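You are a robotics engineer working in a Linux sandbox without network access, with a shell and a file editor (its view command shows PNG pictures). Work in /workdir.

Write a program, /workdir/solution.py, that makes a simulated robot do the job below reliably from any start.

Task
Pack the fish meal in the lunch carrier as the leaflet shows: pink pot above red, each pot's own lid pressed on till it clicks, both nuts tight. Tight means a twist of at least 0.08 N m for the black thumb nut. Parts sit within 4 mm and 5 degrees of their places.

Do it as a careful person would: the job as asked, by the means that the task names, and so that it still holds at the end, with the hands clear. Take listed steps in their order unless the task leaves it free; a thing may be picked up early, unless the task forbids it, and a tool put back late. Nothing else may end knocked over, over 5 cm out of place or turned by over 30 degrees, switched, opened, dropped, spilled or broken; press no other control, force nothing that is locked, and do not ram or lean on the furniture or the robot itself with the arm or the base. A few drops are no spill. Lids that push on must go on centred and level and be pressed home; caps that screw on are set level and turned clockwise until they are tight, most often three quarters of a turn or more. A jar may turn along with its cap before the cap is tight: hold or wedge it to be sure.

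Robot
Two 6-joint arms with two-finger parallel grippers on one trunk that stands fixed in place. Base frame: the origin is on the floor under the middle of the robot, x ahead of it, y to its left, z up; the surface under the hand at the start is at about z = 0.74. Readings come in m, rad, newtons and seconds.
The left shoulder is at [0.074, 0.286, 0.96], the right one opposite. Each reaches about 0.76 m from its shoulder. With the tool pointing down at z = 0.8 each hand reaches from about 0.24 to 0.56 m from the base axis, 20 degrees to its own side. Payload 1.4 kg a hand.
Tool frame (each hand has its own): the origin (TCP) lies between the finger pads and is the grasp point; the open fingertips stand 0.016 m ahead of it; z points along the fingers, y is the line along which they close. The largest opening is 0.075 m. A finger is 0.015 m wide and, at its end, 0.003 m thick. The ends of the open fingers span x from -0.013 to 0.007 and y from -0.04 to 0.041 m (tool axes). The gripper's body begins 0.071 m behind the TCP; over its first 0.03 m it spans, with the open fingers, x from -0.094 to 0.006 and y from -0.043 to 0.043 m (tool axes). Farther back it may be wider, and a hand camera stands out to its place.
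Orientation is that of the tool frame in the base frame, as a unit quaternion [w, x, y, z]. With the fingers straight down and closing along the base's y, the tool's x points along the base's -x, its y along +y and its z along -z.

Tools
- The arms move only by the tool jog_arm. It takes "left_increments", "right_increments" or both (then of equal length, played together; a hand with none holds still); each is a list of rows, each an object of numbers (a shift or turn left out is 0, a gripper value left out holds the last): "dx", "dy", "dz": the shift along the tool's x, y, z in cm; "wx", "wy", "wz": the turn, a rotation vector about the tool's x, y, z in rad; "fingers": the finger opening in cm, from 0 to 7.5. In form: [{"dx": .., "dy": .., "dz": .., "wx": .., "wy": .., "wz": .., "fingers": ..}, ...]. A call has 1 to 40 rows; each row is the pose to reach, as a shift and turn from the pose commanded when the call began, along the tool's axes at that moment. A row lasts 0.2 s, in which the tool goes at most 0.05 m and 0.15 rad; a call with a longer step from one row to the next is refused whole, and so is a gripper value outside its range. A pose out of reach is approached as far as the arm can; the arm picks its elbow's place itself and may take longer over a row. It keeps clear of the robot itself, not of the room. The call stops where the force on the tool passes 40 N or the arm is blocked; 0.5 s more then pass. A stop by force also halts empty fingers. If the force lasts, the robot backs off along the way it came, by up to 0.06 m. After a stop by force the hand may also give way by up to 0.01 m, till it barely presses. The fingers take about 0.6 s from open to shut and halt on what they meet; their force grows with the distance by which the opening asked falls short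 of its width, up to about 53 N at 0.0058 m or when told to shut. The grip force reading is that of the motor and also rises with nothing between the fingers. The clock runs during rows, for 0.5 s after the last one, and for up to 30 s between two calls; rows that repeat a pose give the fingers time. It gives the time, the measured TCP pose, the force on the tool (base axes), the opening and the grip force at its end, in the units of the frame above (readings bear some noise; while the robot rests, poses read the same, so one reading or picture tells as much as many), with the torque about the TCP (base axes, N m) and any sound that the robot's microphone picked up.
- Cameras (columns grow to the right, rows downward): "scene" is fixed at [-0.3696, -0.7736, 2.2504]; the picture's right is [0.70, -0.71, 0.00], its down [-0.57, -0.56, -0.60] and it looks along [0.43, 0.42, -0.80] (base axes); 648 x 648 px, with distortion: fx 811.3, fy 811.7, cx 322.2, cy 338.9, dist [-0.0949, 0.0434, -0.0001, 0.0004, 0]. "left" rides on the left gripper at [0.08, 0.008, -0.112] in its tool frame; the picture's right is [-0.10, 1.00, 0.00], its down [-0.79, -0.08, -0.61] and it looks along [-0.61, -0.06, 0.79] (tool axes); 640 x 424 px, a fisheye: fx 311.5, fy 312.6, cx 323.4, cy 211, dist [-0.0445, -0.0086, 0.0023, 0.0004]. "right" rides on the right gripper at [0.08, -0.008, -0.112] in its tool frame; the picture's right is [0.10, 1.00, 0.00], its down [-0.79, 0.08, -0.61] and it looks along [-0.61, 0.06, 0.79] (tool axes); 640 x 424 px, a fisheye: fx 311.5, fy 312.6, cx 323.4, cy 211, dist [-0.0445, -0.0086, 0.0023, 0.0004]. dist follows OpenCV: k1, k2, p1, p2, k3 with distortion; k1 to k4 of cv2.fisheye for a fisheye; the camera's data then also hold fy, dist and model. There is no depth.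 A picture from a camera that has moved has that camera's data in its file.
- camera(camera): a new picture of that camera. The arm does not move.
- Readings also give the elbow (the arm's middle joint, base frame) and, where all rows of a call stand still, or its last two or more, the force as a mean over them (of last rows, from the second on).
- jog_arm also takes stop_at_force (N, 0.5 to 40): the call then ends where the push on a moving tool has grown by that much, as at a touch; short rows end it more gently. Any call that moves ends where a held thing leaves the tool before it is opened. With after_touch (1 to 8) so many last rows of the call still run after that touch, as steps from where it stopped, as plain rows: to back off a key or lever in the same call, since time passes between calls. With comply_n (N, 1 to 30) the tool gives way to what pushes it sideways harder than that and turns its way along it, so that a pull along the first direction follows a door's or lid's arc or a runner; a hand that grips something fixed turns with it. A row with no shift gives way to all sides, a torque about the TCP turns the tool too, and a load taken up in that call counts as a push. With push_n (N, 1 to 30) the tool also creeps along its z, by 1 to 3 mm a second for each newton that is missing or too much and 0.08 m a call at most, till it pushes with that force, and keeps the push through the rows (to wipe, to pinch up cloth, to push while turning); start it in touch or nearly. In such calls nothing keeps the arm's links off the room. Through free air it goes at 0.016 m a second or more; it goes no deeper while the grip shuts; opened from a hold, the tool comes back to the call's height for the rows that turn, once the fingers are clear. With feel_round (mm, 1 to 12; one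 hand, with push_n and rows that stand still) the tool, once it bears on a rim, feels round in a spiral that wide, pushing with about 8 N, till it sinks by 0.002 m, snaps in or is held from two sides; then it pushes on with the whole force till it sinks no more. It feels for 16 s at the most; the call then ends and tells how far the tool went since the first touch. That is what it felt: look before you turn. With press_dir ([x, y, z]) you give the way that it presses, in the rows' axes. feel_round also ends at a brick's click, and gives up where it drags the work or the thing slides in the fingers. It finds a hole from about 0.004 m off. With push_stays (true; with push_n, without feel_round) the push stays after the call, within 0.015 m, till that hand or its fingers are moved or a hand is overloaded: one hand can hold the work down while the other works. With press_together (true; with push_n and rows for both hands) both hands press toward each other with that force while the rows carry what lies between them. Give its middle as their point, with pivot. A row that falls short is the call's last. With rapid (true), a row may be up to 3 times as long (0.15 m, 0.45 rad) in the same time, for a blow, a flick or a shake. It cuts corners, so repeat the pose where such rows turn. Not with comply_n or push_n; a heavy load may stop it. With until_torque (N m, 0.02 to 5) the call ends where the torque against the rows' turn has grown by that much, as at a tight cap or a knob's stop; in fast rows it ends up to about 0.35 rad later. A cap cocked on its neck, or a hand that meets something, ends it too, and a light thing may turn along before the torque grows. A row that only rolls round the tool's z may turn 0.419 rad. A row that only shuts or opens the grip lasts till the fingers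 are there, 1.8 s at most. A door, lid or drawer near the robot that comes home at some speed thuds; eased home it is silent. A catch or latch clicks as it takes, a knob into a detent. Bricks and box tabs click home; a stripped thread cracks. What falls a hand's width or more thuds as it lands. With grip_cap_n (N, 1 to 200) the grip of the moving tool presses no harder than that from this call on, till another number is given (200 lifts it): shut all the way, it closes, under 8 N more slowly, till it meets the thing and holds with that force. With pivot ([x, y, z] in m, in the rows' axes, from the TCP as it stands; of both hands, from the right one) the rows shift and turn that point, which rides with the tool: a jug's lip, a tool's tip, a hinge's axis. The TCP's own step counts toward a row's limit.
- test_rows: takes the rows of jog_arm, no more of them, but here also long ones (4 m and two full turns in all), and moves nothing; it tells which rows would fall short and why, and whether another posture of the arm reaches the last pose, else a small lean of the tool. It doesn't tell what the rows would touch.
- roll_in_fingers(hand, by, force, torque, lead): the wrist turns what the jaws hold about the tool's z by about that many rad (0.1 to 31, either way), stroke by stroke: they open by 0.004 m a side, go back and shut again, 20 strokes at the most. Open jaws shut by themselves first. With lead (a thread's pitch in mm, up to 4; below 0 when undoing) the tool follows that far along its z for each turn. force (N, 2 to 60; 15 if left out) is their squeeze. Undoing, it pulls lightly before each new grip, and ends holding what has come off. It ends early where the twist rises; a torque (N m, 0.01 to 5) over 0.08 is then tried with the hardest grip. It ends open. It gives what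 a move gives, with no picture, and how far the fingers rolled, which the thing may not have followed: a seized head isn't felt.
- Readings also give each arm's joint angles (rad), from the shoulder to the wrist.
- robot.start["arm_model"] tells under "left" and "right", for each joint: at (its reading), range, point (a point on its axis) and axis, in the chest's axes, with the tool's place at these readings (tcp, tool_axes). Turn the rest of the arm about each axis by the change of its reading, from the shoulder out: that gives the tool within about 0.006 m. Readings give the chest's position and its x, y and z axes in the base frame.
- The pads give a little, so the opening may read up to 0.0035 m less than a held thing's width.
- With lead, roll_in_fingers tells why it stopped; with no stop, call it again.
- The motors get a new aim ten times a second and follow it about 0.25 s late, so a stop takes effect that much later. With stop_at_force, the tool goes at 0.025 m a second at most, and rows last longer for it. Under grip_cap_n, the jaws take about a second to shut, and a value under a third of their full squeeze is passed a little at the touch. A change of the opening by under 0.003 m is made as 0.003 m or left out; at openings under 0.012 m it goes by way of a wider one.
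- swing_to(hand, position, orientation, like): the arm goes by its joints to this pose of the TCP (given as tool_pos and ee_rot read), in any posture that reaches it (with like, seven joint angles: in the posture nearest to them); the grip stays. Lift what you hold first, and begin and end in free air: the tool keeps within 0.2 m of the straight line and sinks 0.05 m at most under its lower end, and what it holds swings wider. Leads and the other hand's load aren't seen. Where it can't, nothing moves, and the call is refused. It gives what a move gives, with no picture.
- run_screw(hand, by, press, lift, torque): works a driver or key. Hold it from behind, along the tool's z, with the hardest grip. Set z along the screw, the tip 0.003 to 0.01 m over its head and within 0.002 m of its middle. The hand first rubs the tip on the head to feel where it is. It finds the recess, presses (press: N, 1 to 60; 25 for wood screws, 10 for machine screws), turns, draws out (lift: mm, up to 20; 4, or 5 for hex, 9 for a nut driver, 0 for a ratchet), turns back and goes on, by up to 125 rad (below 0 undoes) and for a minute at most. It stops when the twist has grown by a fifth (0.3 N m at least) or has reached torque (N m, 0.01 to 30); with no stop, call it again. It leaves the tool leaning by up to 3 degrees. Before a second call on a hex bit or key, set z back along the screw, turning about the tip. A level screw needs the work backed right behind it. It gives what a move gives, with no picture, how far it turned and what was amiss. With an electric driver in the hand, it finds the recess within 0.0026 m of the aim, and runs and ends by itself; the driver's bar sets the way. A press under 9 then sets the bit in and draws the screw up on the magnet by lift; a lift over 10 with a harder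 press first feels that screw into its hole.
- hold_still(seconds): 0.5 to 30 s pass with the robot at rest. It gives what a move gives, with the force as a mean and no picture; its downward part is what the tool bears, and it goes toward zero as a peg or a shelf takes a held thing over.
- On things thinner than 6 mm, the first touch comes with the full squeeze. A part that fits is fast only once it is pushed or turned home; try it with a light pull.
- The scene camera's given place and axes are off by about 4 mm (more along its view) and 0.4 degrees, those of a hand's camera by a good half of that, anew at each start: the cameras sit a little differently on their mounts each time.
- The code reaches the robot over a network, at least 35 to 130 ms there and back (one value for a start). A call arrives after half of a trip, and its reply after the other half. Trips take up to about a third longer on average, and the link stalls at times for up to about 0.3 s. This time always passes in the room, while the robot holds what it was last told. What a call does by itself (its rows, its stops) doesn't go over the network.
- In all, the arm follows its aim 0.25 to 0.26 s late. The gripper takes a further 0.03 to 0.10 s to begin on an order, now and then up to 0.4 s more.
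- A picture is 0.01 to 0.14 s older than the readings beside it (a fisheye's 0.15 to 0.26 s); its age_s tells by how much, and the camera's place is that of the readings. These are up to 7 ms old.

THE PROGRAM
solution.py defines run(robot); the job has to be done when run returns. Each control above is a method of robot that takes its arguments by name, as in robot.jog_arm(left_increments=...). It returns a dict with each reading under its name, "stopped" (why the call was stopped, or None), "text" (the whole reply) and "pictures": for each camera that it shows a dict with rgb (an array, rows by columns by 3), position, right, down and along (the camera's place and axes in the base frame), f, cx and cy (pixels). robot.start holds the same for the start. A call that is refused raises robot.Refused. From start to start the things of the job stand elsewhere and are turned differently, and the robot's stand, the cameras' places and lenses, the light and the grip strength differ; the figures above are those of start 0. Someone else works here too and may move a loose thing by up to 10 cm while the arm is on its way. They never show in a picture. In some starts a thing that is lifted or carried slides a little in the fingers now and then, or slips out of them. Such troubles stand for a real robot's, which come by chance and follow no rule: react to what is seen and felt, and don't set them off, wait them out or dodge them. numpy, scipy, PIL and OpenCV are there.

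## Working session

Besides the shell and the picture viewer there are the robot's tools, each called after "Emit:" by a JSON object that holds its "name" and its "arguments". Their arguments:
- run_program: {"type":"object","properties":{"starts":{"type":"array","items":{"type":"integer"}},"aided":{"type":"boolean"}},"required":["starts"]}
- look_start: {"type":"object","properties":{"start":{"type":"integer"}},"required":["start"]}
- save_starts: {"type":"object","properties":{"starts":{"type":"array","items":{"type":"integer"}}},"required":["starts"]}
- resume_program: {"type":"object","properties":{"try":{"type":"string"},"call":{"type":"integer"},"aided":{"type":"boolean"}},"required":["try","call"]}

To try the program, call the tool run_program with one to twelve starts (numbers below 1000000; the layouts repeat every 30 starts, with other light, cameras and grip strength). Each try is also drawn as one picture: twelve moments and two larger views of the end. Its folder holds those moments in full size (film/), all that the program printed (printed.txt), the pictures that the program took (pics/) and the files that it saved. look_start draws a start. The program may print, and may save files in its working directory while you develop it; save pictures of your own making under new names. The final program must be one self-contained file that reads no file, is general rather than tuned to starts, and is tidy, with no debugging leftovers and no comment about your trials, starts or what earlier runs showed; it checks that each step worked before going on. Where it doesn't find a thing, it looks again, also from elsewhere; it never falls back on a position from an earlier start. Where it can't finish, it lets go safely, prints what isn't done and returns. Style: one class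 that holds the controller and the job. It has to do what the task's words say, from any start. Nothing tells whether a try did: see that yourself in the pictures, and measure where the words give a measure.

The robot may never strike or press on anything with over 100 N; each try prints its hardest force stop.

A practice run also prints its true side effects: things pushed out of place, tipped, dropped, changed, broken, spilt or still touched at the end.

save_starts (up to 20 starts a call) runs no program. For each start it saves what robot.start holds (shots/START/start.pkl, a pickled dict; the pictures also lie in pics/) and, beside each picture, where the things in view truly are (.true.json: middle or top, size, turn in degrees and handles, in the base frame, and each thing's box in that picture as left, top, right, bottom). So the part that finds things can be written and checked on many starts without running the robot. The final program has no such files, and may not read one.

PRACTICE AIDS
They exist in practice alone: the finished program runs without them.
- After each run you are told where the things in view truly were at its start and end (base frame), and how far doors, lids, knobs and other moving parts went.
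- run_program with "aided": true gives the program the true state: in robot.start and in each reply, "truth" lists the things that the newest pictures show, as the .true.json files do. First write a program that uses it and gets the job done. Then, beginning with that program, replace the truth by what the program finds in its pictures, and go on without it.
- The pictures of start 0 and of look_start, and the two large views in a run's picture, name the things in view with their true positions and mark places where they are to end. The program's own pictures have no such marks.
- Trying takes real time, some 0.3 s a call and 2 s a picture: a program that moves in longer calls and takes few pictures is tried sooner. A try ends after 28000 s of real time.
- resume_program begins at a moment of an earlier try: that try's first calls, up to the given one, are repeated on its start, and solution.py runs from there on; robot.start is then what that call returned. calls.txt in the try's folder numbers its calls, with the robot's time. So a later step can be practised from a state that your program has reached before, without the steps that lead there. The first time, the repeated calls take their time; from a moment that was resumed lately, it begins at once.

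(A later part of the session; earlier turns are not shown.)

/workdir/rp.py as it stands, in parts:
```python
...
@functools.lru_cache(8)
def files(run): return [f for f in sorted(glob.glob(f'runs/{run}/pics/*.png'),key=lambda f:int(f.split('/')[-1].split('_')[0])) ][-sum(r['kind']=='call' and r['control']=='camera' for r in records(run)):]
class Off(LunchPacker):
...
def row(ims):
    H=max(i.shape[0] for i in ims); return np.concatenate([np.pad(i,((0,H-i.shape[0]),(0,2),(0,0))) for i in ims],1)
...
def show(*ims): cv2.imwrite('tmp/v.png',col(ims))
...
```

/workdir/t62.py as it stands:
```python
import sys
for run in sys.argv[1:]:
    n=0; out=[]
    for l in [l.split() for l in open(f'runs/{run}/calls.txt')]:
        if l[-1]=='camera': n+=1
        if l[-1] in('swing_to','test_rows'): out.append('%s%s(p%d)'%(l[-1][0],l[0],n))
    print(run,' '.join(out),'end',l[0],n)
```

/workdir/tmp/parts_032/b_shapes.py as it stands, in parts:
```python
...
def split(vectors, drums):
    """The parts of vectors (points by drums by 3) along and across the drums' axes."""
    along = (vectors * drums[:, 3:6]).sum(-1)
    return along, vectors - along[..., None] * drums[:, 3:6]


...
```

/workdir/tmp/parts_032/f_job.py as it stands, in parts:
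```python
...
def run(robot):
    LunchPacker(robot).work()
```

View /workdir/tmp/v_lids.png

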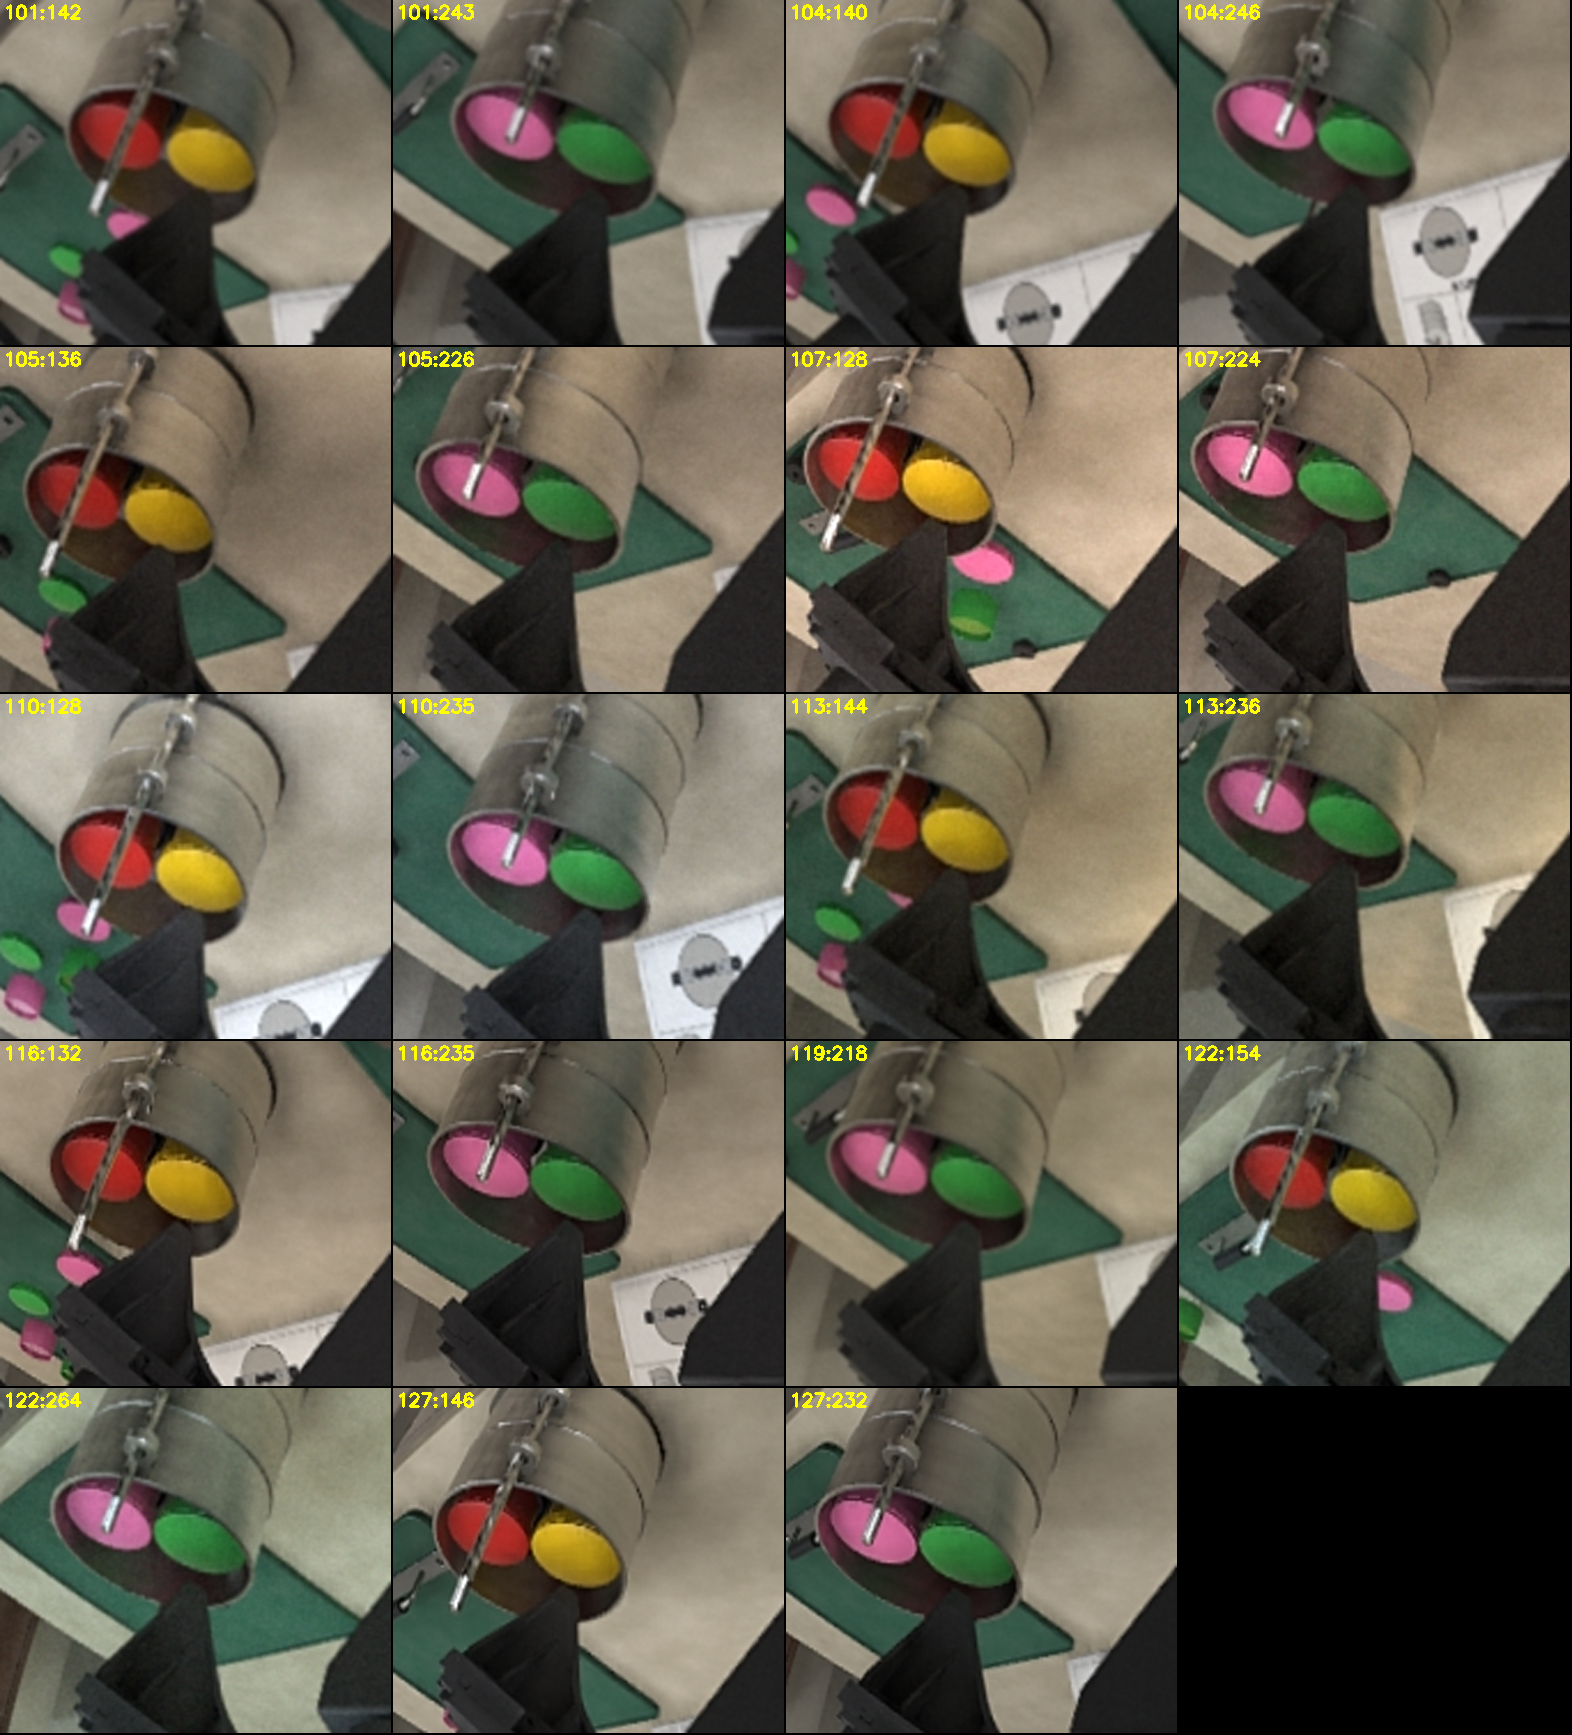

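View /workdir/runs/032_start122/film.png

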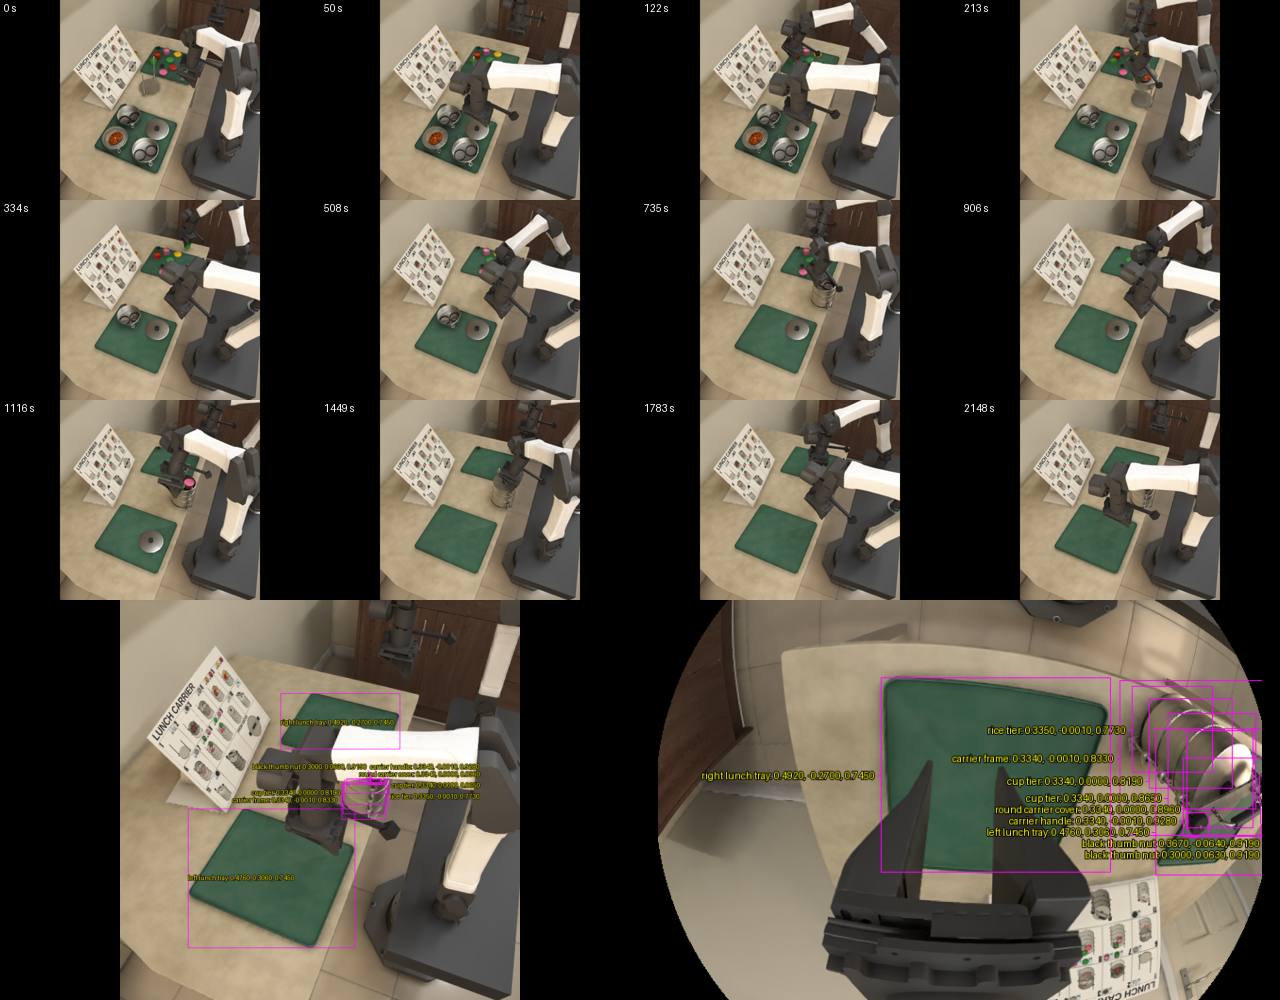

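```bash
cd /workdir; timeout 40 python3 t62.py 032_start119 032_start127 032_start101 032_start104; cat > t83.py <<'E'
import sys,glob
from rp import *
def marks(run,what):
    n=0; out=[]
    for l in [l.split() for l in open(f'runs/{run}/calls.txt')]:
        if l[-1]=='camera': n+=1
        if l[-1]==what and n>16: out.append(n)
    return out
def pics(run,idx):
    F=sorted(glob.glob(f'runs/{run}/pics/*.png'),key=lambda f:int(f.split('/')[-1].split('_')[0]))[3:]
    out=[]
    for i in idx:
        im=cv2.imread(F[i-1])[20:340,120:520].copy(); cv2.putText(im,f'{run[9:]}:{i}',(3,16),0,.6,(0,255,255),2); out.append(im)
    return out
t=sorted(set(marks('032_start119','test_rows'))); m=[x for x in t if 110<x<150]
ims=pics('032_start119',(m+m)[:2])
s=marks('032_start127','swing_to')[0]; ims+=pics('032_start127',[s-1,s,s+1,s+4,s+9,s+10])
a=marks('032_start101','swing_to'); ims+=pics('032_start101',[a[-2]-3,a[-1]-1]); b=marks('032_start104','swing_to'); ims+=pics('032_start104',[b[-1]-3,b[-1]-2])
show(*[row(ims[i:i+4]) for i in range(0,len(ims),4)])
E
timeout 40 python3 t83.py; cp tmp/v.png tmp/v_more.png
```

```text
032_start119 s1(p0) s2(p0) t45(p16) t46(p16) t93(p22) t177(p40) t255(p56) t329(p76) t389(p92) t469(p110) t545(p128) t612(p144) t673(p160) t674(p160) t675(p160) t710(p166) t775(p182) t852(p200) t935(p218) t994(p234) t1071(p254) t1072(p254) t1105(p260) t1409(p306) end 1738 362
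032_start127 s1(p0) s2(p0) t45(p16) t46(p16) t93(p22) t170(p38) t246(p54) t247(p54) t248(p54) s271(p58) t294(p66) t359(p82) t360(p82) t361(p82) t399(p88) t460(p104) t555(p126) t641(p146) t708(p162) t777(p178) t843(p194) t920(p214) t1004(p232) t1063(p248) t1143(p270) t1397(p314) end 1643 358
032_start101 s1(p0) s2(p0) t45(p16) t46(p16) t94(p22) t202(p44) t277(p60) t344(p76) t414(p92) t531(p124) t616(p142) t698(p160) s702(p161) t724(p169) t789(p185) t849(p201) t932(p221) t1018(p243) t1092(p261) s1388(p347) t1406(p349) s1484(p371) t1486(p371) t1560(p393) t1561(p393) t1562(p393) t1830(p437) end 2102 475
032_start104 s1(p0) s2(p0) t45(p16) t46(p16) t47(p16) t48(p16) t49(p16) t50(p16) t51(p16) t52(p16) t53(p16) t54(p16) t106(p22) t189(p38) t288(p60) t358(p76) t426(p94) t515(p116) t606(p140) t681(p156) t749(p172) t819(p188) t962(p226) t1044(p246) t1115(p264) s1420(p354) t1437(p356) t1584(p394) t1915(p452) end 2170 496
```

View /workdir/tmp/v_more.png

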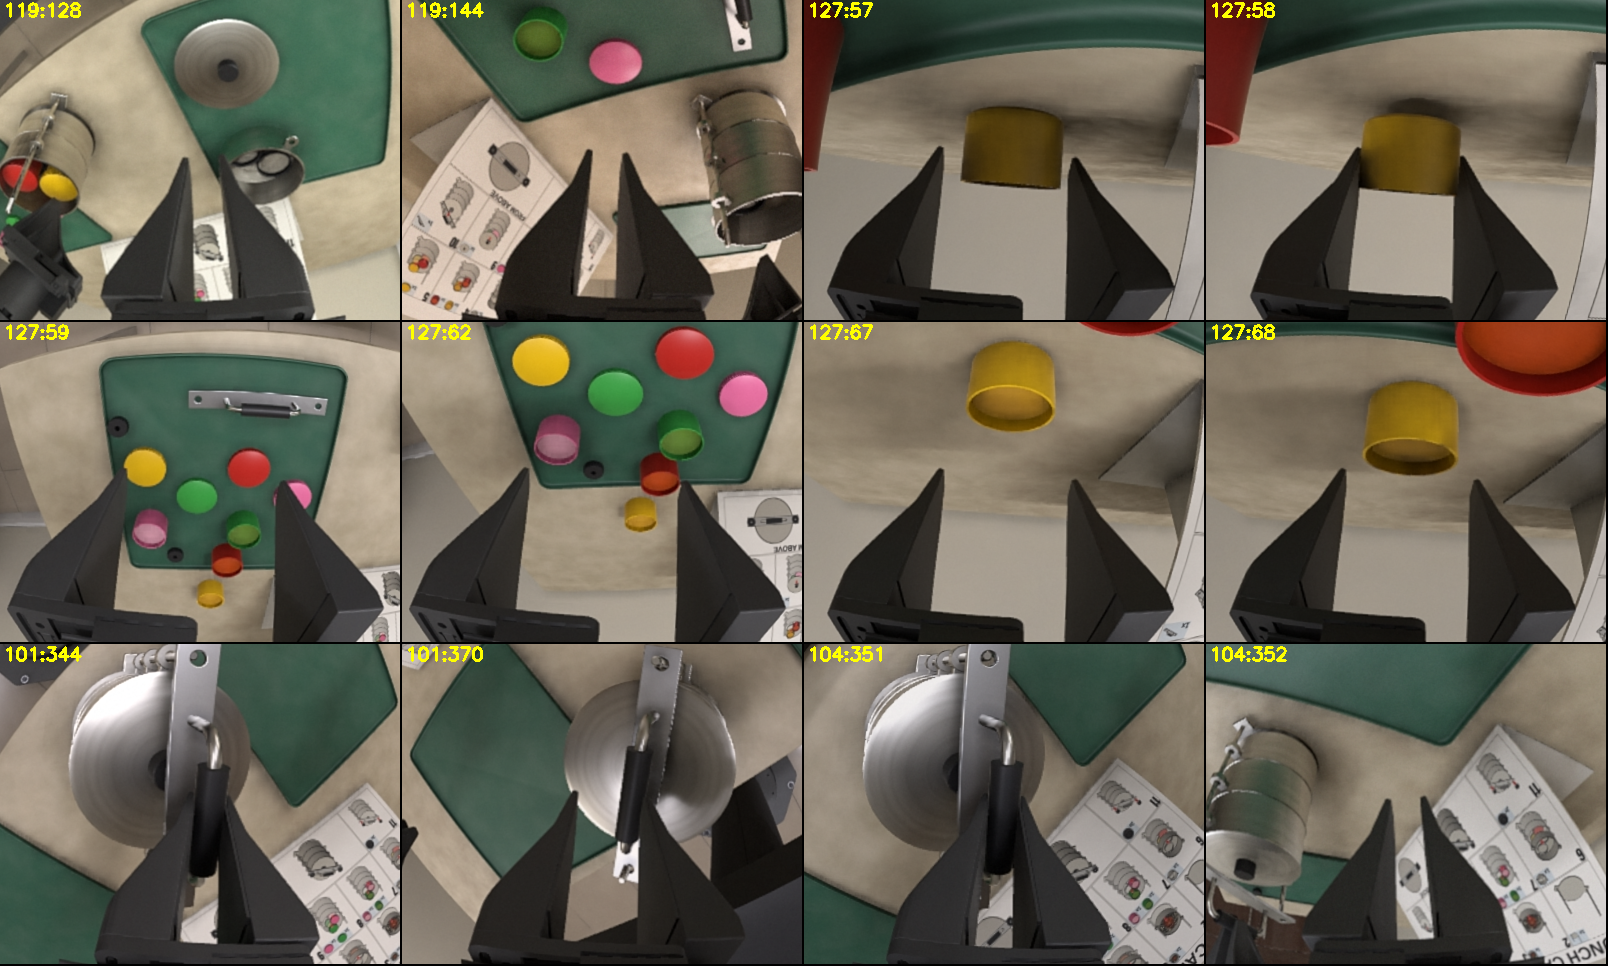

